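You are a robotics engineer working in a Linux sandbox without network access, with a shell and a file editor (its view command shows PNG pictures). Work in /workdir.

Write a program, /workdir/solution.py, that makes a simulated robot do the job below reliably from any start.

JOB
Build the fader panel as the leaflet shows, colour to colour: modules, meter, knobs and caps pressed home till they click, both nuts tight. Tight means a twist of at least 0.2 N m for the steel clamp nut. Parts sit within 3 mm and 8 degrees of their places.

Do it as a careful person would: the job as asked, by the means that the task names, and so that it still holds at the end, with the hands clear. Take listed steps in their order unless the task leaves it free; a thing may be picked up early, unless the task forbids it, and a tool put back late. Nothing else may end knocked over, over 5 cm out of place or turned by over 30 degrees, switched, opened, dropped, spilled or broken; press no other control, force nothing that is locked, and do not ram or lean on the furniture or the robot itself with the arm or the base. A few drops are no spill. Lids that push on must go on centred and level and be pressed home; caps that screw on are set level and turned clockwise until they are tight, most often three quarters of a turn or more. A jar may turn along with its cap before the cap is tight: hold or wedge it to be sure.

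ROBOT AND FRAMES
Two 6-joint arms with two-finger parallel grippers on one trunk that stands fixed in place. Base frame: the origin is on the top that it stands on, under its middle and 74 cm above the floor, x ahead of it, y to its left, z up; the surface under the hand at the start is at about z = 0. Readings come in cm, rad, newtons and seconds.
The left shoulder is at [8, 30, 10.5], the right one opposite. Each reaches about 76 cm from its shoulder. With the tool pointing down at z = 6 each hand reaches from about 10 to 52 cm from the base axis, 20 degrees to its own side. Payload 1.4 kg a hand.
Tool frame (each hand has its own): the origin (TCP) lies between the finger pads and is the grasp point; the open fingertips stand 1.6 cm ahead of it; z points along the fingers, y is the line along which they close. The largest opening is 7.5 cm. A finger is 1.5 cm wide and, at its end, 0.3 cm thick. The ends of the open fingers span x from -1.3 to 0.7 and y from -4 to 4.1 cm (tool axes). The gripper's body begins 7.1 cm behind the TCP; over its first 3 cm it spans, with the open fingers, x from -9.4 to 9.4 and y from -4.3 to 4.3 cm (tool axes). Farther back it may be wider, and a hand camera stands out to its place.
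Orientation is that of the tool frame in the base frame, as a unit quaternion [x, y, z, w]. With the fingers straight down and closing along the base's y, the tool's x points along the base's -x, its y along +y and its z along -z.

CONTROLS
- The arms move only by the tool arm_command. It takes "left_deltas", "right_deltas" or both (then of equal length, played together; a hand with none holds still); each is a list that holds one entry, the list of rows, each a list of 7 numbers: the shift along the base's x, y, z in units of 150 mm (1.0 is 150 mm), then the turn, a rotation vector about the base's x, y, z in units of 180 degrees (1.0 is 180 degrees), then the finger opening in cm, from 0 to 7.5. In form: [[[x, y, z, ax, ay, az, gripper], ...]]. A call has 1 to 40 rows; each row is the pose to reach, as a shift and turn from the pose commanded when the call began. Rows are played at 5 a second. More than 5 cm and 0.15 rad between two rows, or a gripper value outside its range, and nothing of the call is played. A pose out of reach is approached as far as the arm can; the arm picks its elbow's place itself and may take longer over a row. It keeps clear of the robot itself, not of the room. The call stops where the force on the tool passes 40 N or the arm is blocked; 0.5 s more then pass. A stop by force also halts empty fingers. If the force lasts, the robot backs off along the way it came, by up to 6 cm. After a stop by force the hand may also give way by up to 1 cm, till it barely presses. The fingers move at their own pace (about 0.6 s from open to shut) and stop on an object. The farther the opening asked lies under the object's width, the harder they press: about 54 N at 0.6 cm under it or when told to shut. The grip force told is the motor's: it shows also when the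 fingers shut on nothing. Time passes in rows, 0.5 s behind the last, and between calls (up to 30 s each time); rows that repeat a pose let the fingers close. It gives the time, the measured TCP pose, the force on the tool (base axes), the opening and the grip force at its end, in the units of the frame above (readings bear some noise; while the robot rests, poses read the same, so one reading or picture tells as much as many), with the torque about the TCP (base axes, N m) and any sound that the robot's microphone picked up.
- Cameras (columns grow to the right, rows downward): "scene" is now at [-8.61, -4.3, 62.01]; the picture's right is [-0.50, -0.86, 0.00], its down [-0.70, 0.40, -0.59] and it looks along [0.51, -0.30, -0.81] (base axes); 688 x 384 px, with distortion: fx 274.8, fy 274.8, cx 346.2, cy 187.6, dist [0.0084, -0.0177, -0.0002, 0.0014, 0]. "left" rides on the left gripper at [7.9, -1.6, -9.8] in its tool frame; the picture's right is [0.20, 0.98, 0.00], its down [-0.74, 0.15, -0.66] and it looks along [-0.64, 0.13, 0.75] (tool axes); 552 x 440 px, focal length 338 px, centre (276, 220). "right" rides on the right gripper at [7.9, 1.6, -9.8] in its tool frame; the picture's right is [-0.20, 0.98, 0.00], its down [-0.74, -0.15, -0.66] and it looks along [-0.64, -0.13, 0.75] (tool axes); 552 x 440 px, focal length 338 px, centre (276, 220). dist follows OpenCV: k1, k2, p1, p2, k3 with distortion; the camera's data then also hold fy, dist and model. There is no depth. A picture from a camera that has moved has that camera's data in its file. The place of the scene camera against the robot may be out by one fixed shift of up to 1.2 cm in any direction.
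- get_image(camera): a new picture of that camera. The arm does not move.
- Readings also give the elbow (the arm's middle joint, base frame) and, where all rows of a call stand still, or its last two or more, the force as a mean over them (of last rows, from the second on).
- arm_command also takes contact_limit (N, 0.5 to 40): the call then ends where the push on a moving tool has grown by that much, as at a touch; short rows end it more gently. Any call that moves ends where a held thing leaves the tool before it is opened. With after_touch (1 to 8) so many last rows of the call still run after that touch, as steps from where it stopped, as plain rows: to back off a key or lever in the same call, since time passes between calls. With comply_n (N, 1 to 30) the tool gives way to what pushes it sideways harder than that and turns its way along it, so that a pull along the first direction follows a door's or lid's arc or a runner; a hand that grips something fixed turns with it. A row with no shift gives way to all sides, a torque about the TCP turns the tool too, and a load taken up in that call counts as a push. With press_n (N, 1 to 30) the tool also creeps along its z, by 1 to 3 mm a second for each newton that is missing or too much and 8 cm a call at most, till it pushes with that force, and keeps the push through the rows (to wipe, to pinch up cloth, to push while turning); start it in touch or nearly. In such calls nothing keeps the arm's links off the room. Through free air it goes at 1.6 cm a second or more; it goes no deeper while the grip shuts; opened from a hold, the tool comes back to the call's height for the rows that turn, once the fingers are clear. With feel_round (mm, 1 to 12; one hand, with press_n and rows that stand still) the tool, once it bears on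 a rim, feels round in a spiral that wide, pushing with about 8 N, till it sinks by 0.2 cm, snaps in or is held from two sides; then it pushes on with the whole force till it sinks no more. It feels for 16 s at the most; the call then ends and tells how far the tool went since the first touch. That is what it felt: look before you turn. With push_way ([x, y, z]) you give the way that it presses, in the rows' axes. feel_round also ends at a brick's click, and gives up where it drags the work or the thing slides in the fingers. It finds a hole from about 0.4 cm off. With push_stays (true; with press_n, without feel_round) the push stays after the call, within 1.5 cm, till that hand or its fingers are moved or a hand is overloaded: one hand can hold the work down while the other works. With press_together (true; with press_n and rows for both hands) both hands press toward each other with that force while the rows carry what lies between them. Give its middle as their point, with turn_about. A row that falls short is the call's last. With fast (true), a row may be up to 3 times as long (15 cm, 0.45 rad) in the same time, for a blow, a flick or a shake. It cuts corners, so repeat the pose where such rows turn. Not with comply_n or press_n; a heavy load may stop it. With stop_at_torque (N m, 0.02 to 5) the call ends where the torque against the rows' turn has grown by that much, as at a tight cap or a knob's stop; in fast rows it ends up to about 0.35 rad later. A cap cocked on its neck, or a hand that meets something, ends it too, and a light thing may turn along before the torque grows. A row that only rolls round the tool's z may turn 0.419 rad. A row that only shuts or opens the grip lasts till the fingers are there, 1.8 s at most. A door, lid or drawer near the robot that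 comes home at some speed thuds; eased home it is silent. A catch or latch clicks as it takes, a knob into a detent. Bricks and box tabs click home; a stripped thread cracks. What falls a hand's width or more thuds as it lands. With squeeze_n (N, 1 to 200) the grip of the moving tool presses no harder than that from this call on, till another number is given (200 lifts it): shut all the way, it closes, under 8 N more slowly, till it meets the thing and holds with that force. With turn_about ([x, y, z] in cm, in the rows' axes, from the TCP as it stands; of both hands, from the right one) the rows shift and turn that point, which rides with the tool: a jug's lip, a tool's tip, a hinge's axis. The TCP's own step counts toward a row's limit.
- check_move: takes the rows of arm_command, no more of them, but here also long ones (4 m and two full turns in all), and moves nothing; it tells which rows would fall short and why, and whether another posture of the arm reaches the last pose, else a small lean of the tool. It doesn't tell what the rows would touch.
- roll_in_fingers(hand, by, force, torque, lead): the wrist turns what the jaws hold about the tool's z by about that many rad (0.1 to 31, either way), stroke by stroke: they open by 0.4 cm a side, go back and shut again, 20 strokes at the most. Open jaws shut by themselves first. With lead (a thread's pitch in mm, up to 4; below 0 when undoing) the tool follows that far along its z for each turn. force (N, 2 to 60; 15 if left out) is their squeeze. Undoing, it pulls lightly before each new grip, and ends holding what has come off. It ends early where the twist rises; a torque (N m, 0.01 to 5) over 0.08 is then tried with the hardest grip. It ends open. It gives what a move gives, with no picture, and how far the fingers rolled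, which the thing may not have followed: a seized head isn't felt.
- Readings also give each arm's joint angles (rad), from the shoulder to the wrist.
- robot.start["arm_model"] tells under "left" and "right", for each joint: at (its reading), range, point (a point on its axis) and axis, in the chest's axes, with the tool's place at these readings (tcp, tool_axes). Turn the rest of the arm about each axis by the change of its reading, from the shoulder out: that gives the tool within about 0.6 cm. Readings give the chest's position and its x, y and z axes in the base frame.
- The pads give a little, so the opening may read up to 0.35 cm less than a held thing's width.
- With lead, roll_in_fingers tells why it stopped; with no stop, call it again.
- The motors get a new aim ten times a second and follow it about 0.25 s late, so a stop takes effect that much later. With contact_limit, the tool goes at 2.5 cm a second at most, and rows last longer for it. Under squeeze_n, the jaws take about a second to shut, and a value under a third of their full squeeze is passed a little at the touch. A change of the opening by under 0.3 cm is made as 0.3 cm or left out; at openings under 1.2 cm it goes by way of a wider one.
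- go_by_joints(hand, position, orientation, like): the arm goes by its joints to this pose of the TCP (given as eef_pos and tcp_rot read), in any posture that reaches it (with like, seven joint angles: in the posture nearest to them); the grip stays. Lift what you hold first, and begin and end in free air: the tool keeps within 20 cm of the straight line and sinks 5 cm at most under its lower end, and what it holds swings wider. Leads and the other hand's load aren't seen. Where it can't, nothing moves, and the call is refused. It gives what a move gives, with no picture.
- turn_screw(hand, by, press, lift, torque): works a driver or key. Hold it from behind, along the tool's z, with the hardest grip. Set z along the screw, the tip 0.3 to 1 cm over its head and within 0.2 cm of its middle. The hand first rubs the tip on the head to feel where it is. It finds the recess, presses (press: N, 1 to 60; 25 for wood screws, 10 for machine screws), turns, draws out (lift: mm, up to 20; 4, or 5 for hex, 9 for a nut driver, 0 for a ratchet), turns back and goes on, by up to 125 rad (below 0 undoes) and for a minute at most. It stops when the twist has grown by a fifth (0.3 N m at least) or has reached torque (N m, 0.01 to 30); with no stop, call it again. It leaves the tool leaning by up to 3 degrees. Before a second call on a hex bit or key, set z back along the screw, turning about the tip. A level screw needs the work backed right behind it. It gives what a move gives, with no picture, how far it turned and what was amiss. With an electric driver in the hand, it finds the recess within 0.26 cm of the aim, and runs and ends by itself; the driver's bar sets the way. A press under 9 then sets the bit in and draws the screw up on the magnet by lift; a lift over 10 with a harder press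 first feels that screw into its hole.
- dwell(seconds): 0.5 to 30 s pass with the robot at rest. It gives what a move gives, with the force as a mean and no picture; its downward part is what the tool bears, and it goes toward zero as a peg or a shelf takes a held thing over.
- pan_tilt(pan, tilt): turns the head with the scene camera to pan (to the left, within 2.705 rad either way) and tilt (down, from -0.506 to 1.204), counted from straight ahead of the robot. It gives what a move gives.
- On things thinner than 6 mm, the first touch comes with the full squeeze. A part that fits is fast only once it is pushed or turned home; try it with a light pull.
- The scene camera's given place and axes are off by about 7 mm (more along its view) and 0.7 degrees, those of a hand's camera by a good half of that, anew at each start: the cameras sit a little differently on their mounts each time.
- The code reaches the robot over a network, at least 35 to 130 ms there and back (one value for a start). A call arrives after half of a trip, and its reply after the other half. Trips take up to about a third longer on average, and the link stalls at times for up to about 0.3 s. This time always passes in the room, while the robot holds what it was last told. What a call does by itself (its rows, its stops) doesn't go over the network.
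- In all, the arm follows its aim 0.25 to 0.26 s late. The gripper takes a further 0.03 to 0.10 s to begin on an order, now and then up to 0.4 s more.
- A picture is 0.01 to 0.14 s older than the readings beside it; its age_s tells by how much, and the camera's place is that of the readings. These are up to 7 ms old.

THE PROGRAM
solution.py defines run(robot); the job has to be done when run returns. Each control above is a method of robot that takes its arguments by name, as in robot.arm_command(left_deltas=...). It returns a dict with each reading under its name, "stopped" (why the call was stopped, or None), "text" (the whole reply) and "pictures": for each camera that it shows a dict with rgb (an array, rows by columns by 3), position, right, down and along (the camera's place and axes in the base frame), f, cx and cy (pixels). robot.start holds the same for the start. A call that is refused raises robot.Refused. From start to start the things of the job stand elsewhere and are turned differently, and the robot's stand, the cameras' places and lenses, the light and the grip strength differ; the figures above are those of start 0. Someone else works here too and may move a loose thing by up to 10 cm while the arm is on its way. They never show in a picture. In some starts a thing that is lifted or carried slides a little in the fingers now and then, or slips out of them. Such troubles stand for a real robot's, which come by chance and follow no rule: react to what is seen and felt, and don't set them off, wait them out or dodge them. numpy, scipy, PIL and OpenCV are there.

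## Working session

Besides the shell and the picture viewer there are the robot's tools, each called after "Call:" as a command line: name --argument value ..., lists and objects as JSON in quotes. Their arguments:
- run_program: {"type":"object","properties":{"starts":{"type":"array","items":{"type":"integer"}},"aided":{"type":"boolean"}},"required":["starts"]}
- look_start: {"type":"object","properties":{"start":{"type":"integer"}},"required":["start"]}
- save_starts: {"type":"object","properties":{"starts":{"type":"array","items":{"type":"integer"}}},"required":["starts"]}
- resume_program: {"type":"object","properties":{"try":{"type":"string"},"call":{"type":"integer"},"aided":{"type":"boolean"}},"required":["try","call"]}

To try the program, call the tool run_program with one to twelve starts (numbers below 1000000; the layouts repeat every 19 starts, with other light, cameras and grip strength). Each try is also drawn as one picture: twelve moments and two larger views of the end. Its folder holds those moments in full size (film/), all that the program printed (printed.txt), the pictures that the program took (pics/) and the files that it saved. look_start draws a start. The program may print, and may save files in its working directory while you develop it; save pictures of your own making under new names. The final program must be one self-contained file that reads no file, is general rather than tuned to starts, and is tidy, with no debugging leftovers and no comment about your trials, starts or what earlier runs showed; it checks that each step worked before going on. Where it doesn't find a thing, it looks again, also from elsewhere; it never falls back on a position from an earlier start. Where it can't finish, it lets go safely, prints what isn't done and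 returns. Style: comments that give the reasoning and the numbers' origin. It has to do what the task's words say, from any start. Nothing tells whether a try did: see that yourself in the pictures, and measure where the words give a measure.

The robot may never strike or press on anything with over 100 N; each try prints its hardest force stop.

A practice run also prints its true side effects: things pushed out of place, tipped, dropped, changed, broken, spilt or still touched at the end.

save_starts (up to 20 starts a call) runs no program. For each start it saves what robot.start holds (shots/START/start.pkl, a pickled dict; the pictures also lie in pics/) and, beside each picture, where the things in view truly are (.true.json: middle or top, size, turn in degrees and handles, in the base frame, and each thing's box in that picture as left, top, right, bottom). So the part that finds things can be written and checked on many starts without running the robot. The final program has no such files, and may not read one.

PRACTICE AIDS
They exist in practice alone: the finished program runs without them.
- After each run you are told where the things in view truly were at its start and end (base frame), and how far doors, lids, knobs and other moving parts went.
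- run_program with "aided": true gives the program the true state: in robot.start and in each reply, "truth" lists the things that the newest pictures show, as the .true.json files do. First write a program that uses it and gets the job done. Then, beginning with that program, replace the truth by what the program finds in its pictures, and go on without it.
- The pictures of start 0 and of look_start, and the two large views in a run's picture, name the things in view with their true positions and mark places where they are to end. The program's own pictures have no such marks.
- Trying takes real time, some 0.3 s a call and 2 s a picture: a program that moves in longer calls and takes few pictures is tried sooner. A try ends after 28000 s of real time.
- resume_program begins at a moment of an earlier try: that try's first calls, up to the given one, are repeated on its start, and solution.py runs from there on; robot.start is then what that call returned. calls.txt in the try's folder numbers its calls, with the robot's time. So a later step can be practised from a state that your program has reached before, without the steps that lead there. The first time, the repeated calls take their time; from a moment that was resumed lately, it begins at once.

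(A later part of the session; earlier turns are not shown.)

```bash
cd /workdir; cat src/f_find.py
```

```text
from e_space import *

# ---------------------------------------------------------------------------
# Finding the parts in pictures.
# ---------------------------------------------------------------------------

# Hue as (log R/G, log B/G) less that of the grey table, measured on the parts.
HUES = {"red": (0.93, -0.05), "yellow": (0.21, -1.09), "green": (-0.61, -0.43), "blue": (-0.39, 0.55)}
BOARD_HUE = np.array([-0.17, 0.22])
# The share of each hue that other things have too: the board's wooden edge and its blue top.
DULL = {"red": 0.15, "yellow": 0.3, "green": 0.1, "blue": 0.4}
BLOCKS = 1.8  # the bar is laid out on two little blocks, which are fixed to the board behind the console
TOPS = (PANEL + 0.88, MODULE_SEAT + 4.05)  # of the bar when it is home, and of the labels and the meter
LEVELS = (0.0, MAT, BLOCKS, DECK, PANEL) + TOPS  # on which things come to lie


class Thing:
    """A part and where it is. doubt (about 0 to 1) tells how badly pictures and model agreed."""

    def __init__(self, kind, colour, T, flat=True):
        self.kind, self.colour, self.pose, self.flat = kind, colour, T, flat
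        self.level = min(LEVELS, key=lambda z: abs(z - apply(T, kind.corners)[:, 2].min()))
        self.shape = kind.shapes[colour]
        self.doubt, self.seated = 0.0, False
        self.views = []

    def __str__(self):
        return f"{self.colour} {self.kind.name}" if self.colour else self.kind.name

    @property
    def middle(self):
        return apply(self.pose, self.kind.middle)

    @property
    def solids(self):
        return [solid.moved(self.pose) for solid in self.shape.solids]

    def copy(self):
        other = Thing(self.kind, self.colour, self.pose, self.flat)
        other.level = self.level
        return other

    def rested(self):
        """The pose without the little tilt and lift that a fit leaves."""
        up, T = self.pose[2, :3], self.pose
        if self.flat and (self.kind.small or self.upright):
            exact = np.eye(3)[np.argmax(np.abs(up))] * np.sign(up)
            if self.kind.turns == 24 and abs(up[2]) < 0.7:
                exact = unit(up * (1, 1, 0))
            R = T[:3, :3] @ rotation(np.cross(exact, up))
            T = pose(self.middle - R @ self.kind.middle, R)
        lift = apply(T, self.kind.corners)[:, 2].min() - self.level
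        return shifted(T, -lift * EZ) if self.kind.small or abs(lift) < 0.35 else T

    @property
    def upright(self):
        return self.pose[2, 2] > 0.9

    def parallax(self, *views):
        """The angle between two views of it, or 0 unless both are from near by."""
        sights = [view.camera[:3, 3] - self.middle for view in views]
        return angle_between(*sights) * (np.linalg.norm(sights, axis=1).max() < 28)

    @property
    def sure(self):
        """Which way a small part lies or leans shows only when it is seen from two sides."""
        if not self.kind.small or self.upright and self.flat and self.doubt < 0.25:
            return True
        return any(self.parallax(a, b) > 0.7 for a, b in itertools.combinations(self.views, 2))


def chroma(rgb):
    logs = np.log(rgb + 4)
    return logs[..., ::2] - logs[..., 1:2]


def tint(picture, colour, window=np.s_[:, :]):
    """For each pixel, from 0 for the background to 1 for the colour of a part."""
    hue = np.array(HUES[colour], np.float32)
    c = (chroma(picture.soft[window]) - picture.cast.astype(np.float32)) / (hue @ hue)
    along, across = c @ hue, np.abs(c @ (hue[::-1] * np.float32((1, -1))))
    return np.clip((np.minimum(along, 3 * (along - 2 * across)) - DULL[colour]) / (0.85 - DULL[colour]), 0, 1)


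def blobs(mask, least, most=np.inf):
    """(centre, area, outline) in pixels of the mask's patches, their holes filled."""
    found = []
    for contour in cv2.findContours(mask.astype(np.uint8), cv2.RETR_CCOMP, cv2.CHAIN_APPROX_SIMPLE)[0]:
        area = -cv2.contourArea(contour, oriented=True)
        if area >= 0 and least <= area + 2 * np.sqrt(area) + 1 <= most:
            hull = cv2.convexHull(contour)
            m = cv2.moments(hull)
            centre = np.array([m["m10"], m["m01"]]) / m["m00"] if m["m00"] else hull[:, 0].mean(axis=0)
            found.append((centre, area + 2 * np.sqrt(area) + 1, hull[:, 0].astype(float)))
    return found


def spots(picture, sign, least, most):
    """Middles of compact patches of least to most cm2, lighter (sign 1) or darker than all round them."""
    grey, found = picture.soft.mean(axis=2), []
    for level in np.geomspace(max(8, grey.min()), grey.max(), 18)[1:-1]:
        for centre, area, hull in blobs(sign * grey > sign * level, 3 + 25 * least, 1000 * most):
            size = area * (np.linalg.norm(picture.on_level(centre, 2) - picture.camera[:3, 3]) / picture.focal[0]) ** 2
            if least < size < most and np.ptp(hull, axis=0).max() < 2.2 * np.sqrt(area):
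                found.append(centre)
    # A true spot stands out at more than one level.
    kept = []
    for centre in found:
        near = [c for c in found if np.abs(c - centre).max() < 3]
        if len(near) > 1 and not any(np.abs(c - centre).max() < 4 for c in kept):
            kept.append(np.mean(near, axis=0))
    return kept


def traces(picture, shape, poses):
    """For each of many poses: where the shape's edges appear, their direction as edge_field has it, their weight."""
    some = np.flatnonzero(shape.face1.any(axis=1))
    some = some[np.unique(np.linspace(0, len(some) - 1, 150).astype(int))]
    T = inverse(picture.camera) @ poses
    R = T[:, :3, :3].transpose(0, 2, 1)
    point = shape.point[some] @ R + T[:, None, :3, 3]
    first, second, side = ((v[some] @ R * unit(point)).sum(2) for v in (shape.face1, shape.face2, shape.side))
    seen = np.clip(np.minimum(first, second) / -0.4, 0, 1) * (side <= 0)
    uv = picture.project(point)
    u, v = np.moveaxis(unit(picture.project(point + 0.01 * shape.along[some] @ R) - uv), 2, 0)
    return uv, np.dstack([v * v - u * u, -2 * u * v]), seen * picture.inside(uv) * shape.weight[some]


def agreement(picture, shape, poses, field=None, toll=0.2):
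    """A quick, rough measure of how well each pose puts the shape on edges. Each point in view costs toll."""
    uv, direction, weight = traces(picture, shape, poses)
    found = picture.sample(uv, picture.edge_field if field is None else field)
    return (weight * ((found * direction).sum(2) - toll)).sum(1)


def tumbled(picture, pixel, kind, colour):
    """The pose of a big part that has come to lie anyhow, its mark at a pixel: a random search that narrows down."""
    random, count = np.random.default_rng(0), 5000
    R = Rotation.from_euler("ZYX", random.uniform(-1, 1, (count, 3)) * (np.pi, 0.45, 1.7)).as_matrix()
    marks = picture.on_level(pixel, R[:, 2] @ kind.mark - (R[:, 2] @ kind.corners.T).min(axis=1)
                             + random.uniform(0, PANEL + 0.2, count))
    levers = np.linalg.norm(np.cross((kind.corners - kind.mark)[:, None], np.eye(3)), axis=2).max(axis=0)
    sight = marks.mean(axis=0) - picture.camera[:3, 3]
    scale = np.linalg.norm(sight) / picture.focal[0]
    for blur in np.geomspace(8, 0.6, 9):
        poses = pose(marks - R @ kind.mark, R)
        field = cv2.GaussianBlur(picture.edge_field, (0, 0), blur) * np.sqrt(1 + blur / 2)
        astray = np.maximum(np.linalg.norm(picture.pixel(marks) - pixel, axis=1) * scale - 0.7, 0)
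        score = agreement(picture, kind.shapes[colour], poses, field, 0.1) - 10 * astray
        best = np.repeat(np.argsort(-score)[:int(10 + 5 * blur)], 20)
        # Each change moves the edges by about as much as they are blurred.
        change = random.normal(size=(len(best), 7)) * blur * scale
        change[::20] = 0
        R = R[best] @ rotation(change[:, :3] / levers)
        marks = marks[best] + 0.5 * change[:, 3:6] + change[:, 6:] * sight / levers.max()
    return poses[best[0]]


# A nut's axis in 500 directions, which are about 9 degrees apart, and the height of its middle with each.
LEANS = Rotation.from_euler("ZY", np.c_[2.4 * np.arange(500), np.arccos(np.linspace(1, -1, 500))]).as_matrix()
LEAN_HEIGHTS = LEANS[:, 2] @ NUT.middle - (LEANS[:, 2] @ NUT.corners.T).min(axis=1)
NUT_OUTLINE = nut_outline()


def lean_scores(picture, middles, reach):
    """For each of the LEANS: how well a nut can agree within reach of its given middle, and where that then is."""
    uv, direction, weight = traces(picture, NUT_OUTLINE, pose(middles - LEANS @ NUT.middle, LEANS))
    direction, shifts = direction * weight[..., None], np.zeros((len(LEANS), 2))
    scale = np.linalg.norm(middles[0] - picture.camera[:3, 3]) / picture.focal[0]
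    for step, n in ((0.13, int(reach / 0.13)), (0.045, 1)):
        grid = np.array([g for g in itertools.product(range(-n, n + 1), repeat=2) if np.hypot(*g) < n + 0.5])
        grid = grid * step / scale
        scores = np.array([np.einsum("ijk,ijk->i", picture.sample(uv + (shifts + g)[:, None], picture.edge_field),
                                     direction) for g in grid])
        shifts += grid[scores.argmax(axis=0)]
    return scores.max(axis=0) - 0.1 * weight.sum(1), picture.on_level(picture.pixel(middles) + shifts, middles[:, 2])


def clutter(picture, solids):
    """Middles of the patches outside these solids in which edges run in all directions, as round a small thing."""
    free, back = np.ones(picture.rgb.shape[:2], np.uint8), inverse(picture.camera)
    for solid in picture.blockers + [solid.moved(back) for solid in solids]:
        if solid.corners[:, 2].max() > 2:
            cv2.fillConvexPoly(free, cv2.convexHull(picture.project(solid.corners).astype(np.int32)), 0)
    field = picture.edge_field * cv2.erode(free, np.ones((11, 11)))[..., None]
    size = picture.focal[0] / picture.camera[2, 3]
    busy = (cv2.GaussianBlur(np.linalg.norm(field, axis=2), (0, 0), size)
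            - np.linalg.norm(cv2.GaussianBlur(field, (0, 0), size), axis=2))
    # Nuts give 0.2 to 0.45, the bare board under 0.1.
    rows, columns = np.nonzero((busy == cv2.dilate(busy, np.ones((int(4 * size),) * 2))) & (busy > 0.18))
    return np.c_[columns, rows][np.argsort(busy[rows, columns])].astype(float)


def painted(picture, coats):
    """1 where one of these coats of paint, each given by its corners, may appear."""
    mask = np.zeros(picture.rgb.shape[:2], np.uint8)
    margin = 0.25 * np.array(list(itertools.product((-1, 1), repeat=3)))
    for corners in coats:
        local = apply(inverse(picture.camera), (corners[:, None] + margin).reshape(-1, 3))
        if local[:, 2].min() > 2:
            cv2.fillConvexPoly(mask, cv2.convexHull(picture.project(local).astype(np.int32)), 1)
    return mask


def misfit(picture, thing, coats, screens):
    """The area (cm2) in which the picture's colour belies a thing's pose.

    coats are what else is known to have that colour, and screens may hide some of the thing.
    """
    T = thing.pose
    centre = apply(T, thing.kind.mark)
    scale = apply(inverse(picture.camera), centre)[2] / picture.focal[0]
    low = np.maximum(picture.pixel(centre) - 1.9 / scale, 0).astype(int)
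    high = np.maximum(picture.pixel(centre) + 1.9 / scale, low + 2).astype(int)
    window = np.s_[low[1]:high[1], low[0]:high[0]]
    seen, light = tint(picture, thing.colour, window), picture.soft[window].max(axis=2)
    if seen.size == 0 or seen.max() < 0.5:
        return 3.0
    eye = apply(inverse(T), picture.camera[:3, 3])[2]
    canvas = np.zeros((3 * seen.shape[0], 3 * seen.shape[1]), np.uint8)
    for corners, coat in sorted(thing.shape.paint, key=lambda coat: -abs(coat[0][:, 2].mean() - eye)):
        hull = cv2.convexHull(np.rint((picture.pixel(apply(T, corners)) - low) * 48 + 16).astype(np.int32))
        cv2.fillConvexPoly(canvas, hull, 255 * (coat == thing.colour), cv2.LINE_8, 4)
    drawn = cv2.GaussianBlur(cv2.resize(canvas, seen.shape[::-1], interpolation=cv2.INTER_AREA) / 255, (0, 0), 1.1)
    extra = np.maximum(seen - drawn - 0.3, 0) * (1 - painted(picture, coats)[window])
    # A face in shadow may lose its colour, and blur spreads the white of a mark.
    lit = np.clip(light / np.percentile(light[seen >= 0.5], 85), 0.3, 1) ** 2
    lacking = lit * np.maximum(drawn - cv2.dilate(seen, None) - 0.2, 0)
    pixels = np.argwhere(lacking > 0.05)
    points = apply(inverse(picture.camera), picture.on_level(pixels[:, ::-1] + low, centre[2]))
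    lacking[tuple(pixels[hidden(points, screens, 0.1)].T)] = 0
    return float((extra + lacking).sum() * scale ** 2 / 0.7)


def patches(picture, colour, coats):
    """Blobs of a colour, less the known coats of it."""
    mask = (tint(picture, colour) > 0.5) * (1 - painted(picture, coats))
    # The white line across a fader cap must not cut its blob in two.
    size = 2 * int(0.17 * picture.focal[0] / picture.camera[2, 3]) + 5
    mask = cv2.morphologyEx(cv2.morphologyEx(mask, cv2.MORPH_OPEN, np.ones((2, 2))), cv2.MORPH_CLOSE,
                            cv2.getStructuringElement(cv2.MORPH_ELLIPSE, (size, size)))
    return blobs(mask, 15)


def find_console(picture):
    """The console's pose from a picture of the scene camera, or None. Any blob may be one of its colour tabs."""
    picture.cast = np.median(chroma(picture.soft[picture.height // 3::4, ::4]), axis=(0, 1))
    turns, guesses = turned(np.eye(3), 120), []
    for colour in COLOURS:
        for centre, _, _ in blobs(tint(picture, colour) > 0.4, 12, 400):
            poses = pose(picture.on_level(centre, DECK) - turns @ (-9.4, BAY_Y[colour], DECK), turns)
            score = agreement(picture, CONSOLE, poses)
            guesses.append((score.max(), poses[np.argmax(score)]))
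    back, fits = inverse(picture.camera), []
    for _, T in sorted(guesses, key=lambda guess: -guess[0])[:6]:
        fits.append(Fit(picture, CONSOLE, back @ T, spread(back @ T, 0.7, np.array([0.7, 0.7, 2.5]) * DEG)))
    best = max(fits, key=lambda fit: fit.support * (fit.count > 100), default=None)
    if best is None or best.support < 0.4:
        return None
    T = picture.camera @ best.T
    return flat_pose(*picture.on_level(picture.pixel(apply(T, DECK * EZ)), DECK)[:2], 0, yaw_of(T))


def find_leaflet(picture, console):
    """The y bounds, in the console's frame, of all places of the leaflet that the picture allows."""
    middles = np.arange(-15, 9, 0.25)
    score = agreement(picture, leaflet_shape(), console @ pose(np.outer(middles, EY)))
    likely = middles[score > score.max() - 1]
    return likely.min() - 22.3, likely.max() + 22.3


class Bench:
    """The table with all that is known to be on it."""

    GRID = np.array([(x, y, 0) for x in np.arange(-35.5, 29, 2.5) for y in np.arange(-70, 64, 2.5)], float)
    AROUND = np.array([(0, 0, 0), EX, EY, -EX, -EY])
    TUMBLED = Rotation.random(700, random_state=0).as_matrix()

    def __init__(self, console, leaflet):
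        self.console, self.leaflet, self.room = console, leaflet, room_solids(console, leaflet)
        self.frame = CONSOLE.moved(console)
        self.things, self.leads, self.casts = [], [], {}
< truncated lines 283-392 >
...           for kind in kinds:
                steps = 48 if kind.small else 180
                groups = ([turned(np.eye(3), 1 if kind.turns == 24 else steps)],
                          [rotation(OVER)[None]] if kind is NUT else [turned(R, steps) for R in kind.rests[1:]],
                          [self.TUMBLED] * (kind in CAPS))[stage]
                poses = [T for turns in groups
                         for T in self.guesses(picture, pixel, kind, colour, turns, 1 + (stage > 0))]
                if stage == 2 and not kind.small and self.misses(kind, colour):
                    poses = [tumbled(picture, pixel, kind, colour)]
                for T in poses:
                    thing = Thing(kind, colour, T, flat=stage < 2)
                    if self.judge(picture, thing, screens, 0.2, (5 if kind.small else 2) * DEG):
                        found.append(thing)
            found.sort(key=lambda t: t.doubt)
            if found and found[0].doubt < enough:
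                break
        return found

    def guesses(self, picture, pixel, kind, colour, turns, count):
        """The best few poses with one of these rotations, on each surface that may be meant."""
        marks = turns @ kind.mark
        if kind is NUT:
            # Its mark is that end of its hole which faces the camera.
            marks[turns[:, :, 2] @ (picture.on_level(pixel, 0) - picture.camera[:3, 3]) > 0] = 0
        heights = marks[:, 2] - (kind.corners @ turns[:, 2].T).min(axis=0)
        for level in [BLOCKS] * (kind is BAR) + self.levels(picture, pixel, heights.mean()):
            # A blob's middle is not quite the mark, least of all beside a label of its own colour.
            rings = (0.3, 0.6, 0.9) if kind in CAPS and level >= DECK else (0.3,)
            jitter = np.concatenate([np.zeros((1, 3))] + [r * turned(np.eye(3), round(20 * r))[:, 0] for r in rings])
            jitter = jitter if len(turns) < 100 else jitter[:1 + 6 * (len(rings) > 1)]
            origins = picture.on_level(pixel, level + heights) - marks
            poses = pose(origins + jitter[:, None], turns).reshape(-1, 4, 4)
            score = agreement(picture, kind.shapes[colour], poses)
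            if kind.small:
                score[self.clearance(poses[:, :3] @ (*kind.middle, 1)) < 0.3] = -np.inf
            for _ in range(count):
                if score.max() > -np.inf:
                    best = poses[np.argmax(score)]
                    score[poses[:, :3, 2] @ best[:3, 2] > 0.8] = -np.inf
                    yield best

    # -- Keeping track --------------------------------------------------------

    def all_of(self, kind, colour=None):
        return sorted((t for t in self.things if t.kind is kind and t.colour == colour), key=lambda t: t.doubt)

    def misses(self, kind, colour):
        return self.missed is not None and self.missed[:2] == (kind, colour)

    def forget(self, thing):
        self.things.remove(thing)
        self.last_seen[thing.kind, thing.colour] = thing.middle

    def loose(self):
        return [thing for thing in self.things if not thing.seated]

    def clear_view(self, picture, points, but=None, far=48):
        """Whether points on the table are near and in plain sight."""
        return (np.linalg.norm(points[0] - picture.camera[:3, 3]) < far
                and picture.shows(points, self.room[1:] + self.solids(but)).all())

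    def notice(self, picture):
        """Brings what is known up to date with a picture."""
        self.balance(picture)
        self.leads = [lead for lead in self.leads
                      if not self.clear_view(picture, lead[0] + 0.5 * EZ + 1.5 * self.AROUND, far=25)]
        for thing in [t for t in self.loose() if t.kind not in CAPS]:
            self.check(picture, thing)
        if self.missed:
            self.seek_at_home(picture, *self.missed)
        for colour in COLOURS:
            if not self.all_of(MODULE, colour):
                labels = [centre for centre, _, _ in patches(picture, colour, self.coats(colour))]
                self.seek(picture, labels, MODULE, colour)
        if not self.all_of(METER):
            self.seek(picture, spots(picture, 1, 8, 35), METER)
        enough = self.all_of(BAR) and sum(nut.doubt < 0.25 for nut in self.all_of(NUT)) >= 2
        dots = [] if enough and not self.missed else spots(picture, -1, 0.08, 0.6)
        if not self.all_of(BAR):
            self.seek(picture, dots, BAR)
        for colour in COLOURS:
            self.notice_caps(picture, colour)
        self.seek(picture, dots, NUT)
        if self.misses(NUT, None):
            # Seen edge-on, a nut has no mark.
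            points = [picture.on_level(pixel, 1.5) for pixel in clutter(picture, self.solids() + self.blocks)]
            self.leads = [(point, NUT) for point in points if self.clear_view(picture, point[None])] + self.leads
        # Two things can't be in one place. A cap's colour is better proof than a nut's edges.
        kept = [thing for thing in self.things if thing.seated]
        for thing in sorted(self.loose(), key=lambda t: (t.kind.small, t.kind is NUT, picture not in t.views, t.doubt)):
            apart = 1.9 if thing.kind is NUT else 1.15
            if self.over(TABLE, thing.middle) and not any(
                    np.linalg.norm(thing.middle - t.middle) < apart
                    or min(s.clearance(thing.middle) for s in t.solids) < 0 for t in kept):
                kept.append(thing)
        self.things, self.leads = kept, [lead for lead in self.leads if self.over(TABLE, lead[0])]

    def check(self, picture, thing):
        """Follows a known thing, or forgets it if the picture shows that it is gone."""
        core = apply(thing.pose, (thing.kind.middle + thing.kind.mark) / 2)
        distance = np.linalg.norm(core - picture.camera[:3, 3])
        if distance > 42 or not picture.inside(picture.pixel(core), -60):
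            return
        trial = thing.copy()
        if not self.judge(picture, trial, self.screens(picture, thing), 0.35, (8 if thing.kind.small else 1.5) * DEG):
            return
        trial.views = [picture]
        if thing.kind is NUT and not self.plain_nut(picture, trial, thing):
            if distance > 30 or not picture.shows(thing.middle + 0.9 * self.AROUND).all():
                return
            trial = self.weigh_nut(picture, picture.pixel(thing.middle), thing)
        if trial and trial.doubt < (0.4 if trial.flat else 0.55):
            thing.__dict__.update(trial.__dict__)
        elif ((thing.kind.small or trial.doubt > thing.kind.limit + 0.1)
              and self.clear_view(picture, core[None] + EZ, thing)):
            self.forget(thing)

    def seek(self, picture, pixels, kind, colour=None):
        """Adds the things of a kind whose mark is at one of the pixels."""
        for pixel in pixels:
            point = picture.on_level(pixel, kind.mark[2])
            distance = np.linalg.norm(point - picture.camera[:3, 3])
            # A part that is missed may have fallen on top of others.
            if not (self.clear_view(picture, point[None] + 0.3 * EZ) or self.misses(kind, colour)
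                    and distance < 40 and picture.shows(point[None] + 0.3 * EZ, self.room[1:])[0]):
                continue
            if kind is NUT and any(np.linalg.norm(picture.pixel(nut.middle) - pixel) * distance < 1.3 * picture.focal[0]
                                   for nut in self.all_of(NUT) if nut.seated or picture in nut.views):
                continue
            thing = next(iter(self.identify(picture, pixel, [kind], colour, self.screens(picture))), None)
            if kind is NUT and not (thing and self.plain_nut(picture, thing)) and distance < 28:
                thing = self.weigh_nut(picture, pixel)
            if not thing or thing.doubt > kind.limit + 0.1:
                continue
            if thing.doubt > (kind.limit - 0.07 if distance < 28 else 0.3):
                self.leads += [(thing.middle, colour or kind)] * int(distance > 25)
                continue
            thing.views = [picture]
            self.things.append(thing)
            if kind is not NUT:
                # Its markings may have been taken for small parts before.
                self.things = [t for t in self.things if t.seated or not t.kind.small or not t.views
                               or t.views[0].shows(t.middle[None], thing.solids)[0]]
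                return

    def seek_at_home(self, picture, kind, colour, home):
        """A part that left the fingers over its place may stand there, at any height up to the brim."""
        found = []
        if np.linalg.norm(home[:3, 3] - picture.camera[:3, 3]) < 28:
            for level, way_up in itertools.product(np.arange(kind.seat, kind.brim + 0.3, 0.3),
                                                   [np.eye(4)] + [NUT_OVER] * (kind is NUT)):
                thing = Thing(kind, colour, home @ way_up, flat=False)
                thing.level, thing.views = level, [picture]
                thing.pose = shifted(thing.pose, (level - apply(thing.pose, kind.corners)[:, 2].min()) * EZ)
                if self.judge(picture, thing, self.screens(picture), 0.1, 2 * DEG) and thing.doubt < kind.limit:
                    found.append(thing)
        self.things += sorted(found, key=lambda t: t.doubt)[:1]

    def plain_nut(self, picture, nut, old=None):
        """Whether a nut that was fitted to the picture clearly lies on one of its ends. It also settles which:
        upside down, the outline fits nearly as well, but the hole is out of place."""
        def merit(thing):
            in_hole = np.linalg.norm(thing.shape.point[thing.fit.edges.index, :2], axis=1) < 0.35
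            return thing.fit.support + 0.5 * thing.fit.found[in_hole].sum() / max(in_hole.sum(), 1)

        if not nut.flat or abs(nut.pose[2, 2]) < 0.9:
            return False
        other = nut.copy()
        other.pose = nut.pose @ NUT_OVER
        if self.judge(picture, other, self.screens(picture, old)) and merit(other) > merit(nut) + 0.05:
            nut.pose, nut.doubt, nut.fit = other.pose, other.doubt, other.fit
        return nut.doubt < 0.25

    def weigh_nut(self, picture, pixel, old=None):
        """A nut that lies or leans in any way, by this picture and the earlier ones of it; None if there is none.

        The pixel shows its hole or, if it is known, about its middle.
        """
        views = [view for view in old.views if view is not picture and old.parallax(view, picture)] if old else []
        views = sorted(views, key=lambda view: -old.parallax(view, picture))[:3]
        facing = np.sign(LEANS[:, :, 2] @ (picture.camera[:3, 3] - picture.on_level(pixel, 0)))
        marks = LEANS[:, :, 2] * facing[:, None] * (0 if old else NUT.middle[2])
        found = []
        for level in set(self.levels(picture, pixel, 1.0) + ([old.level] if old else [])):
            middles = picture.on_level(pixel, level + LEAN_HEIGHTS + marks[:, 2]) - marks
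            here, middles = lean_scores(picture, middles, 0.9 if old else 0.3)
            score = np.mean([here] + [lean_scores(view, middles, 0.4)[0] for view in views], axis=0)
            # Edge-on, its two ends look alike, so what was known of its axis counts too.
            score += 0.5 * (LEANS[:, :, 2] @ old.pose[:3, 2] > 0.7) if old else 0
            for i in [0, len(LEANS) - 1, *np.argsort(-score)[:25]]:
                flat = not 0.09 < abs(LEANS[i, 2, 2]) < 0.99
                nut = Thing(NUT, None, pose(middles[i] - LEANS[i] @ NUT.middle, LEANS[i]), flat)
                nut.level, nut.views = level, [picture] + views
                merit = score[i] + 0.7 * flat - 4 * (self.absurdity(nut) if level <= MAT else 0.1)
                nut.doubt = max(0.26, 0.5 - merit / 60)
                found.append((merit, here[i], nut))
        merit, here, nut = max(found, key=lambda f: f[0], default=(0, 0, None))
        # Other things score up to 9, a nut 10 to 15 when an end is in view and 5 to 8 edge-on.
        return nut if (here > 4.5 and merit > 7 if old else merit > 9.2) else None

    def notice_caps(self, picture, colour):
        loose = [t for t in self.things if t.kind in CAPS and t.colour == colour and not t.seated]
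        for centre, area, outline in patches(picture, colour, self.coats(colour)):
            point = picture.on_level(centre, PANEL + 0.6)
            point = point if self.over(CONSOLE_TOP, point) else picture.on_level(centre, 1.5)
            scale = apply(inverse(picture.camera), point)[2] / picture.focal[0]
            old = next((t for t in loose if np.linalg.norm(picture.pixel(t.middle) - centre) * scale < 1.3), None)
            if old:
                loose.remove(old)
            if not 0.3 < area * scale ** 2 < 16 or not picture.shows(point[None], self.room[2:], 0.3)[0]:
                continue
            rim = picture.on_level(outline + 3 * unit(outline - centre), 2.5)
            # To tell what it is takes all of its outline; to follow it, most of that will do.
            whole = picture.shows(rim, self.room[2:]).mean() > (0.65 if old else 0.99) and scale * picture.focal[0] < 45
            if not (whole and self.weigh(picture, centre, colour, old)) and not old and scale * picture.focal[0] < 60:
                self.leads.append((point, colour))
        for thing in loose:
            if self.clear_view(picture, thing.middle + 0.7 * EZ + 0.8 * self.AROUND, thing, 40):
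                self.forget(thing)

    def weigh(self, picture, pixel, colour, old):
        """Decides what cap a blob is, by this picture and the earlier ones of it."""
        screens = self.screens(picture, old)
        found, views = [], [picture]
        if old:
            trial = old.copy()
            if self.judge(picture, trial, screens, 0.35):
                found = [trial]
                if np.linalg.norm(trial.middle - old.middle) < 1.0:
                    views += sorted(old.views, key=lambda view: -old.parallax(view, picture))[:2]
        if not (found and old.sure and found[0].doubt < 0.25):
            found = sorted(found + self.identify(picture, pixel, CAPS, colour, screens), key=lambda t: t.doubt)[:5]
            for thing in found:
                doubts, weights = [thing.doubt], [np.linalg.norm(thing.middle - picture.camera[:3, 3]) ** -2]
                for view in views[1:]:
                    trial = thing.copy()
                    doubts.append(min(0.8, trial.doubt) if self.judge(view, trial, self.screens(view, old)) else 0.5)
                    weights.append(np.linalg.norm(thing.middle - view.camera[:3, 3]) ** -2)
                thing.doubt = np.average(doubts, weights=weights)
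        best = min(found, key=lambda t: t.doubt, default=None)
        if best is None or best.doubt > best.kind.limit:
            return False
        if old:
            old.__dict__.update(best.__dict__)
        else:
            self.things.append(best)
        (old or best).views = views
        return True
```

```bash
cd /workdir; cat src/j_job.py
```

```text
from i_hands import *

# ---------------------------------------------------------------------------
# Putting the parts in.
# ---------------------------------------------------------------------------


class Fitter(Hands):
    # Where a part is aimed at each try, in units of its play: later tries search round the best guess.
    SEARCH = [np.zeros(3)] * 4 + [(1 + k / 8) * rotation(2.4 * k * EZ)[0] for k in range(12)]
    PRESSES = (13, 20, 27, 33)  # N: push fits take up to about 25, and a call stops at 40

    def aim(self, arm, T):
        """Brings the load just above T, by the pictures. Returns its height over it."""
        load, kind = arm.load, arm.load.thing.kind
        reach = np.abs(kind.feet).max(axis=0) + 1e-6
        # A small part may lean a little, which leaves the last corrections to the wrist with its shorter lever.
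        twist = np.minimum(np.array([0.1 / reach[1], 0.1 / reach[0], 0.7 * kind.play / reach.max()]),
                           (2.0 if kind.small else 1.3) * DEG)
        for attempt in range(8):
            self.watch(arm)
            if not load.firm:
                raise Trouble(f"the {load.thing} has shifted in the fingers")
            point = load.hold[:3, 3]
            height = (arm.tool @ load.hold)[2, 3] - T[2, 3]
            landing = arm.model.tool(arm.lowered(arm.here, point, height)) @ load.hold
            astray = np.linalg.norm((apply(landing, kind.feet) - apply(T, kind.feet))[:, :2], axis=1)
            miss = max(astray.max() / kind.play, np.abs(gap(T, landing)[3:5] / twist[:2]).max() / 1.8)
            say('  aim', round(miss, 1), round(height, 2), gap(T, landing)[:2], gap(T, landing)[3:] / DEG)  # DEV
            # The joints stick and slip by about a millimetre, so the wish for precision is eased by and by.
            if 0.1 < height < 1.0 and miss < 1 + 0.15 * attempt or attempt == 7:
                return height
            q = arm.reaches(T @ inverse(load.hold), 0.015)
            if q is None:
                raise Trouble(f"the {load.thing} sits too badly in the fingers")
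            goal = arm.model.tool(arm.lowered(q, point, -np.clip(height, 0.45, 0.65)))
            if np.linalg.norm(gap(arm.tool, goal)[:3]) > 1.0:
                self.glide(arm, goal)
            arm.settle(goal, (0.8 * kind.play, 0.8 * kind.play, 0.3), twist, point, tries=4)

    def gauge(self, arm):
        """The picture and pose of a load that bears on something, and the height of its highest foot."""
        drift = arm.model.drift
        picture = self.watch(arm, pressing=True)
        T, arm.model.drift = arm.tool @ arm.load.hold, drift
        return picture, T, apply(T, arm.load.thing.kind.feet)[:, 2].max()

    def push(self, arm, T, force):
        """Pushes the load, which is about at T, straight down."""
        q = arm.model.readings(T @ inverse(arm.load.hold))
        arm.command([arm.pushing(arm.here if q is None else q, arm.load.hold[:3, 3], force)], free=False)

    def enter(self, arm, brim, height):
        """Lowers the load on its recess or post. False if it stays on top."""
        load, kind = arm.load, arm.load.thing.kind
        # Commanded 7 mm past the brim, the arm presses with about 5 N if the part doesn't go in.
        arm.follow([arm.lowered(arm.here, load.hold[:3, 3], share * (height + 0.7)) for share in (0.5, 1)], free=False)
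        picture, T, top = self.gauge(arm)
        say(' ## dip', kind.name, gap(brim, T)[:3], round(top - kind.brim, 2), gap(brim, T)[3:] / DEG, arm.force, round(load.farther, 2))  # DEV
        if kind.small and top > kind.brim - 0.25 and np.linalg.norm(gap(brim, T)[:2]) < 2 * kind.play:
            self.push(arm, brim, 12)
            picture, T, top = self.gauge(arm)
            say(' ## firm', kind.name, gap(brim, T)[:3], round(top - kind.brim, 2), gap(brim, T)[3:] / DEG, arm.force)  # DEV
        if top < kind.brim - 0.25:
            return True
        if kind.small and picture.anchored:
            load.touches(picture, T, kind.brim)
        return False

    def slide_home(self, arm, target, clicks):
        """Takes a load that has entered all the way down. False if it sticks or doesn't click."""
        load, kind = arm.load, arm.load.thing.kind
        end = shifted(target, THREAD * EZ) if kind is NUT else target
        if kind not in CAPS:
            arm.follow(arm.line(shifted(end, -0.15 * EZ) @ inverse(load.hold), 0.6) or [arm.here], free=False)
            self.push(arm, end, 4)
            _, T, top = self.gauge(arm)
            say(' ## slid', kind.name, gap(end, T)[:3], round(top - end[2, 3], 2), gap(end, T)[3:] / DEG, arm.force)  # DEV
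            # The catch of a push fit begins 2 mm above its seat.
            if top > end[2, 3] + {BAR: 0.3, NUT: 0.45}.get(kind, 0.6):
                return False
            if kind is NUT and top < end[2, 3] - 0.33:
                # Only when it is upside down does it slide past the start of the thread.
                self.rise(arm, self.HOVER)
                load.turn_over()
                raise Trouble("the nut is upside down")
        if kind not in (BAR, NUT):
            for force in self.PRESSES:
                if arm.clicks == clicks and not arm.reply["stopped"]:
                    self.push(arm, target, force)
                    say('  press', force, arm.force)  # DEV
            if not arm.aim_known:
                arm.relax()
            self.push(arm, target, 1)
            picture, T, top = self.gauge(arm)
            say(' ## home', kind.name, arm.hand, gap(target, T)[:3], round(top - kind.seat, 2), gap(target, T)[3:] / DEG, 'cam', picture.camera[:3, :3].T @ gap(target, T)[:3], round(load.farther, 2))  # DEV
            if arm.clicks == clicks or top > kind.seat + 0.35:
                return False
            if kind.small and picture.anchored:
                load.touches(picture, T, kind.seat)
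                self.farther.setdefault((arm.hand, kind), []).append(load.farther)
        return True

    def put_in(self, arm, target):
        load = arm.load
        thing, kind = load.thing, load.thing.kind
        brim = shifted(target, (kind.brim - kind.seat) * EZ)
        self.travel(arm, raised(arm, arm.model.readings(brim @ inverse(load.hold)), 1.6))
        obstacles, stuck = self.planner.obstacles(), 0
        for offset in self.SEARCH:
            height = self.aim(arm, shifted(brim, kind.play * offset))
            if stuck == 3 or not obstacles.admit(shifted(target, 0.3 * EZ) @ inverse(load.hold), arm.opening + 0.4, 0):
                break
            above, clicks = arm.lowered(arm.here, load.hold[:3, 3], height - 0.55), arm.clicks
            if not self.enter(arm, brim, height):
                arm.follow([above], free=False)
            elif self.slide_home(arm, target, clicks) or not self.draw_out(arm, above):
                self.let_go(arm, load.width + RELEASE)
                return self.confirm(arm, thing, shifted(target, THREAD * EZ) if kind is NUT else target)
            else:
                stuck += 1
        raise Trouble(f"the {thing} doesn't go in")

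    def draw_out(self, arm, above):
        """Takes the load back up. False if it stays at its seat against that pull: then a click went unheard."""
        kind = arm.load.thing.kind
        arm.follow(arm.line(arm.model.tool(above), 0.6) or [above], free=False)
        return kind in (BAR, NUT) or self.gauge(arm)[2] > kind.seat + 0.2

    def confirm(self, arm, thing, target):
        """Checks that a part has stayed in its place after the fingers have left."""
        bench = self.bench
        for again in (False, True):
            if again:
                arm = self.view(apply(target, thing.kind.mark), [picture])
            picture = self.look(arm)
            T = inverse(picture.camera) @ target
            scatter = spread(T, (0.05, 0.05, 0.2), 1.0 * DEG)
            fit = best_fit(picture, thing.shape, T, scatter, bench.screens(picture), tries=2)
            miss = gap(target, picture.camera @ fit.T)
            say(' confirm', thing, round(fit.support, 2), fit.count, miss[:3], miss[3:] / DEG)  # DEV
            if fit.support > 0.4 and np.abs(miss[:3]).max() < 0.35:
                bench.seat(thing, target)
                return thing
        bench.leads.append((apply(target, thing.kind.middle), thing.colour or thing.kind))
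        raise Trouble(f"the {thing} hasn't stayed in its place")


# ---------------------------------------------------------------------------
# The nuts.
# ---------------------------------------------------------------------------

THREAD = 0.6  # a nut slides down its stud until it is this far above the bar
PITCH = 0.1  # and then sinks by this much with each turn


class Screwing:
    """A nut on its stud, and the stroke with which an arm turns it: tool poses, clockwise round its axis."""

    STEPS = 48  # to a full turn
    PAD = np.array([0.05, 0, 1.0])  # the point between the pads that is on the nut's axis
    WIDE = 4.6  # the opening that clears the nut on the quick way back
    # N m as read. The joints' friction adds up to 0.1 to the 0.2 that is asked for; the grip slips at 0.8.
    SNUG, TIGHT = 0.28, 0.48

    def __init__(self, job, nut, arm):
        self.job, self.nut, self.heights, self.turns = job, nut, [THREAD], 0.0
        self.seat = pose((*nut.pose[:2, 3], NUT.seat), nut.pose[:3, :3])
        obstacles, best = job.planner.obstacles(nut), -np.inf
        for other, pitch in itertools.product(job.arms, PITCHES[2:-2]):
            R = turned(tool_pose(np.zeros(3), 0, pitch)[:3, :3], self.STEPS)[::-1]
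            # The fingertips pass 4 mm over the bar.
            poses = pose(self.seat[:3, 3] + 0.88 * EZ - R @ self.PAD, R)
            readings = other.model.rough_readings(poses)
            good = other.chain.leeway(readings) > 0.07
            good[good] = [obstacles.room(other, q, self.WIDE) > 0.1 for q in readings[good]]
            runs = np.cumprod([np.roll(good, -k) for k in range(self.STEPS)], axis=0).sum(axis=0)
            merit = runs.max() - abs(pitch) / (4 * DEG) + 4 * (other is arm)
            if runs.max() > 4 and merit > best:
                best, self.arm, self.poses = merit, other, np.roll(poses, -np.argmax(runs), axis=0)[:runs.max()]
        if best == -np.inf:
            raise Trouble("there is no room to turn the nut")
        say(' ring', self.arm.hand, len(self.poses), round(np.degrees(np.arccos(-self.poses[0][2, 2]))))  # DEV

    @property
    def height(self):
        """Over the bar. One picture tells it to a millimetre, so the last five are carried on by the turns."""
        return float(np.median(self.heights[-5:]))

    def path(self, steps, depth=0.0):
        """The readings at these steps of the stroke, which may be fractions."""
        # The last picture's correction holds for one roll of the hand only.
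        self.arm.model.drift = np.eye(4)
        poses = [pose(self.seat[:3, 3]) @ turn(-2 * np.pi * step / self.STEPS * EZ)
                 @ shifted(self.poses[0], -self.seat[:3, 3] - depth * EZ) for step in steps]
        return [self.arm.chain.within(self.arm.model.readings(T), 0.04) for T in poses]

    def take_hold(self, force):
        """Brings the open fingers to the stroke's beginning, measures the nut's height and grips it."""
        arm, job = self.arm, self.job
        if np.linalg.norm(apply(arm.tool, self.PAD) - self.seat[:3, 3] - EZ) > 1.5:
            q = self.path([0])[0]
            job.travel(arm, raised(arm, q, job.HOVER), self.WIDE)
            arm.follow([raised(arm, q, height) for height in (2.4, 1.8, 1.2, 0.6)] + [q])
            job.verify(arm)
        else:
            arm.set_grip(self.WIDE)
            step = np.argmax(np.einsum("nij,ij->n", self.poses[:, :3, :3], arm.tool[:3, :3]))
            arm.follow(self.path(np.linspace(step, 0, step // 3 + 2)[1:]), free=False, fast=True)
            job.verify(arm)
            arm.rest()
        picture = job.look(arm)
        T = inverse(picture.camera) @ self.nut.pose
        fit = best_fit(picture, self.nut.shape, T, spread(T, (0.04, 0.04, 0.25), 1 * DEG), tries=2)
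        if fit.support > 0.5 and picture.anchored:
            self.heights.append((picture.camera @ fit.T)[2, 3] - NUT.seat)
        say('  nut', round(fit.support, 2), round(self.heights[-1], 2), round(self.height, 2), apply(arm.model.mount @ fit.T, (0, 0, 0.75)))  # DEV
        job.bench.seat(self.nut, shifted(self.seat, max(self.height, 0) * EZ))
        arm.settle(self.poses[0], (0.3, 0.3, 0.2), 4 * DEG, self.PAD, tries=2)
        arm.set_grip(0, squeeze_n=force)
        if abs(arm.opening - 2.45) > 0.35:
            raise Trouble("the fingers aren't on the nut")

    def turn(self, first, last, depth=0.0, **options):
        """Turns the gripped nut from one step to another. Returns the clockwise twist that it then bears."""
        arm = self.arm
        rows = int(np.ceil(abs(last - first) / (3 if options.get("fast") else 1)))
        arm.follow(self.path(np.linspace(first, last, rows + 1)[1:], depth), free=False, **options)
        say('  turn', round(last, 1), arm.reply[arm.hand + '_wrist_torque'], arm.force, arm.opening)  # DEV
        self.job.verify(arm)
        turns = (last - first) / self.STEPS
        self.heights, self.turns = [height - PITCH * turns for height in self.heights], self.turns + turns
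        return arm.reply[arm.hand + "_wrist_torque"][2]

    def run_down(self):
        """Spins the nut to two turns above the bar with a light grip, which slips before it can strain the thread."""
        for _ in range(9 * self.STEPS // len(self.poses)):
            # Once the thread has taken, the count of turns is a second guard against going too far.
            if self.height < 0.25 or self.height < 0.42 and self.turns > 4.4:
                return
            self.take_hold(12)
            # While the thread has yet to take, the nut is turned slowly and pushed down with about 3 N.
            starting = self.height > THREAD - 0.06
            self.turns = min(self.turns, 1.0) if starting else self.turns
            self.turn(0, len(self.poses) - 1, 0.15 * (self.height > THREAD - 0.1), fast=not starting)
        raise Trouble("the nut doesn't go down")

    def tighten(self, limit):
        """Turns the nut with the hardest grip, in steps that get shorter as the twist grows, until it bears limit."""
        for _ in range(6 * self.STEPS // len(self.poses)):
            self.take_hold(200)
            at, step = 0.0, 0.5
            while at + step <= len(self.poses) - 1:
                twist, at = self.turn(at, at + step), at + step
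                if twist >= limit:
                    if self.height > 0.32:
                        raise Trouble("the nut jams above the bar")
                    self.heights = [0.0] * 5
                    return
                step = 0.5 if twist > 0.3 else 1 if twist > 0.14 else min(2 * step, 4)
        raise Trouble("the nut doesn't get tight")

    def screw(self, limit=None):
        """Runs the nut down and, given a twist, tightens it; then the hand leaves."""
        for left in (3, 2, 1, 0):
            try:
                self.run_down()
                if limit:
                    self.tighten(limit)
                return
            except Trouble as trouble:
                say('TROUBLE', trouble)  # DEV
                if not left:
                    raise
                print("Trying again:", trouble)
            finally:
                self.job.let_go(self.arm, self.WIDE)


# ---------------------------------------------------------------------------
# The job.
# ---------------------------------------------------------------------------


class Job(Fitter):
    def __init__(self, robot):
        super().__init__(robot)
        self.done, self.nuts, self.tight = set(), [], False

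    def install(self, kind, colour, home):
        """Fetches a part and puts it in; one that lies badly is first laid down better. False if that fails."""
        troubles = 0
        for _ in range(12):
            try:
                arm = self.take(kind, colour, home)
                target = self.planner.way_home(arm, home) if arm.load.origin.direct and arm.load.firm else None
                if target is None:
                    self.lay_down(arm, home)
                    continue
                thing = self.put_in(arm, target)
            except (Trouble, self.robot.Refused) as trouble:
                say('TROUBLE', trouble)  # DEV
                print("Trying again:", trouble)
                self.free_hands(home)
                troubles += 1
                if troubles == 5:
                    break
                continue
            if kind is NUT:
                self.nuts.append(Screwing(self, thing, arm))
                self.robot.snapshot(self, 'screw')  # DEV
                self.nuts[-1].screw(Screwing.SNUG if len(self.nuts) == 2 else None)
            return True
        return False

    def work(self):
        if self.bench is None:  # DEV
            self.survey()
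        for step in STEPS:
            # A part that fails gets another turn after the others of its step.
            for part in step * 2:
                kind, colour, x, y = part
                if part not in self.done:
                    self.robot.snapshot(self, f'{colour} {kind.name}')  # DEV
                    if self.install(kind, colour, self.bench.console @ flat_pose(x, y, kind.seat)):
                        self.done.add(part)
            if not self.done.issuperset(step):
                raise Trouble("the leaflet's next step can't be begun")
            if len(self.nuts) == 2 and not self.tight:
                # Only now that both are down: one nut alone would lever the bar up over the modules' edge.
                for nut in self.nuts:
                    nut.screw(Screwing.TIGHT)
                self.tight = True

    def withdraw(self):
        """Leaves both hands empty and clear of the work."""
        if self.bench:
            self.free_hands(self.bench.console)
            for arm in self.arms * 2:
                if not arm.parked:
                    with contextlib.suppress(Trouble):
                        self.park(arm)

    def undone(self):
        names = [f"{colour or ''} {kind.name}".strip() for step in STEPS for kind, colour, *place in step
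                 if (kind, colour, *place) not in self.done]
        return names + ["tightening the nuts"] * (not self.tight)


def run(robot):
    job = Job(robot)
    try:
        job.work()
    except (Trouble, robot.Refused) as trouble:
        print("Stopped:", trouble)
    finally:
        job.withdraw()
    print("Not done: " + ", ".join(job.undone()) if job.undone() else "The panel is built.")
```

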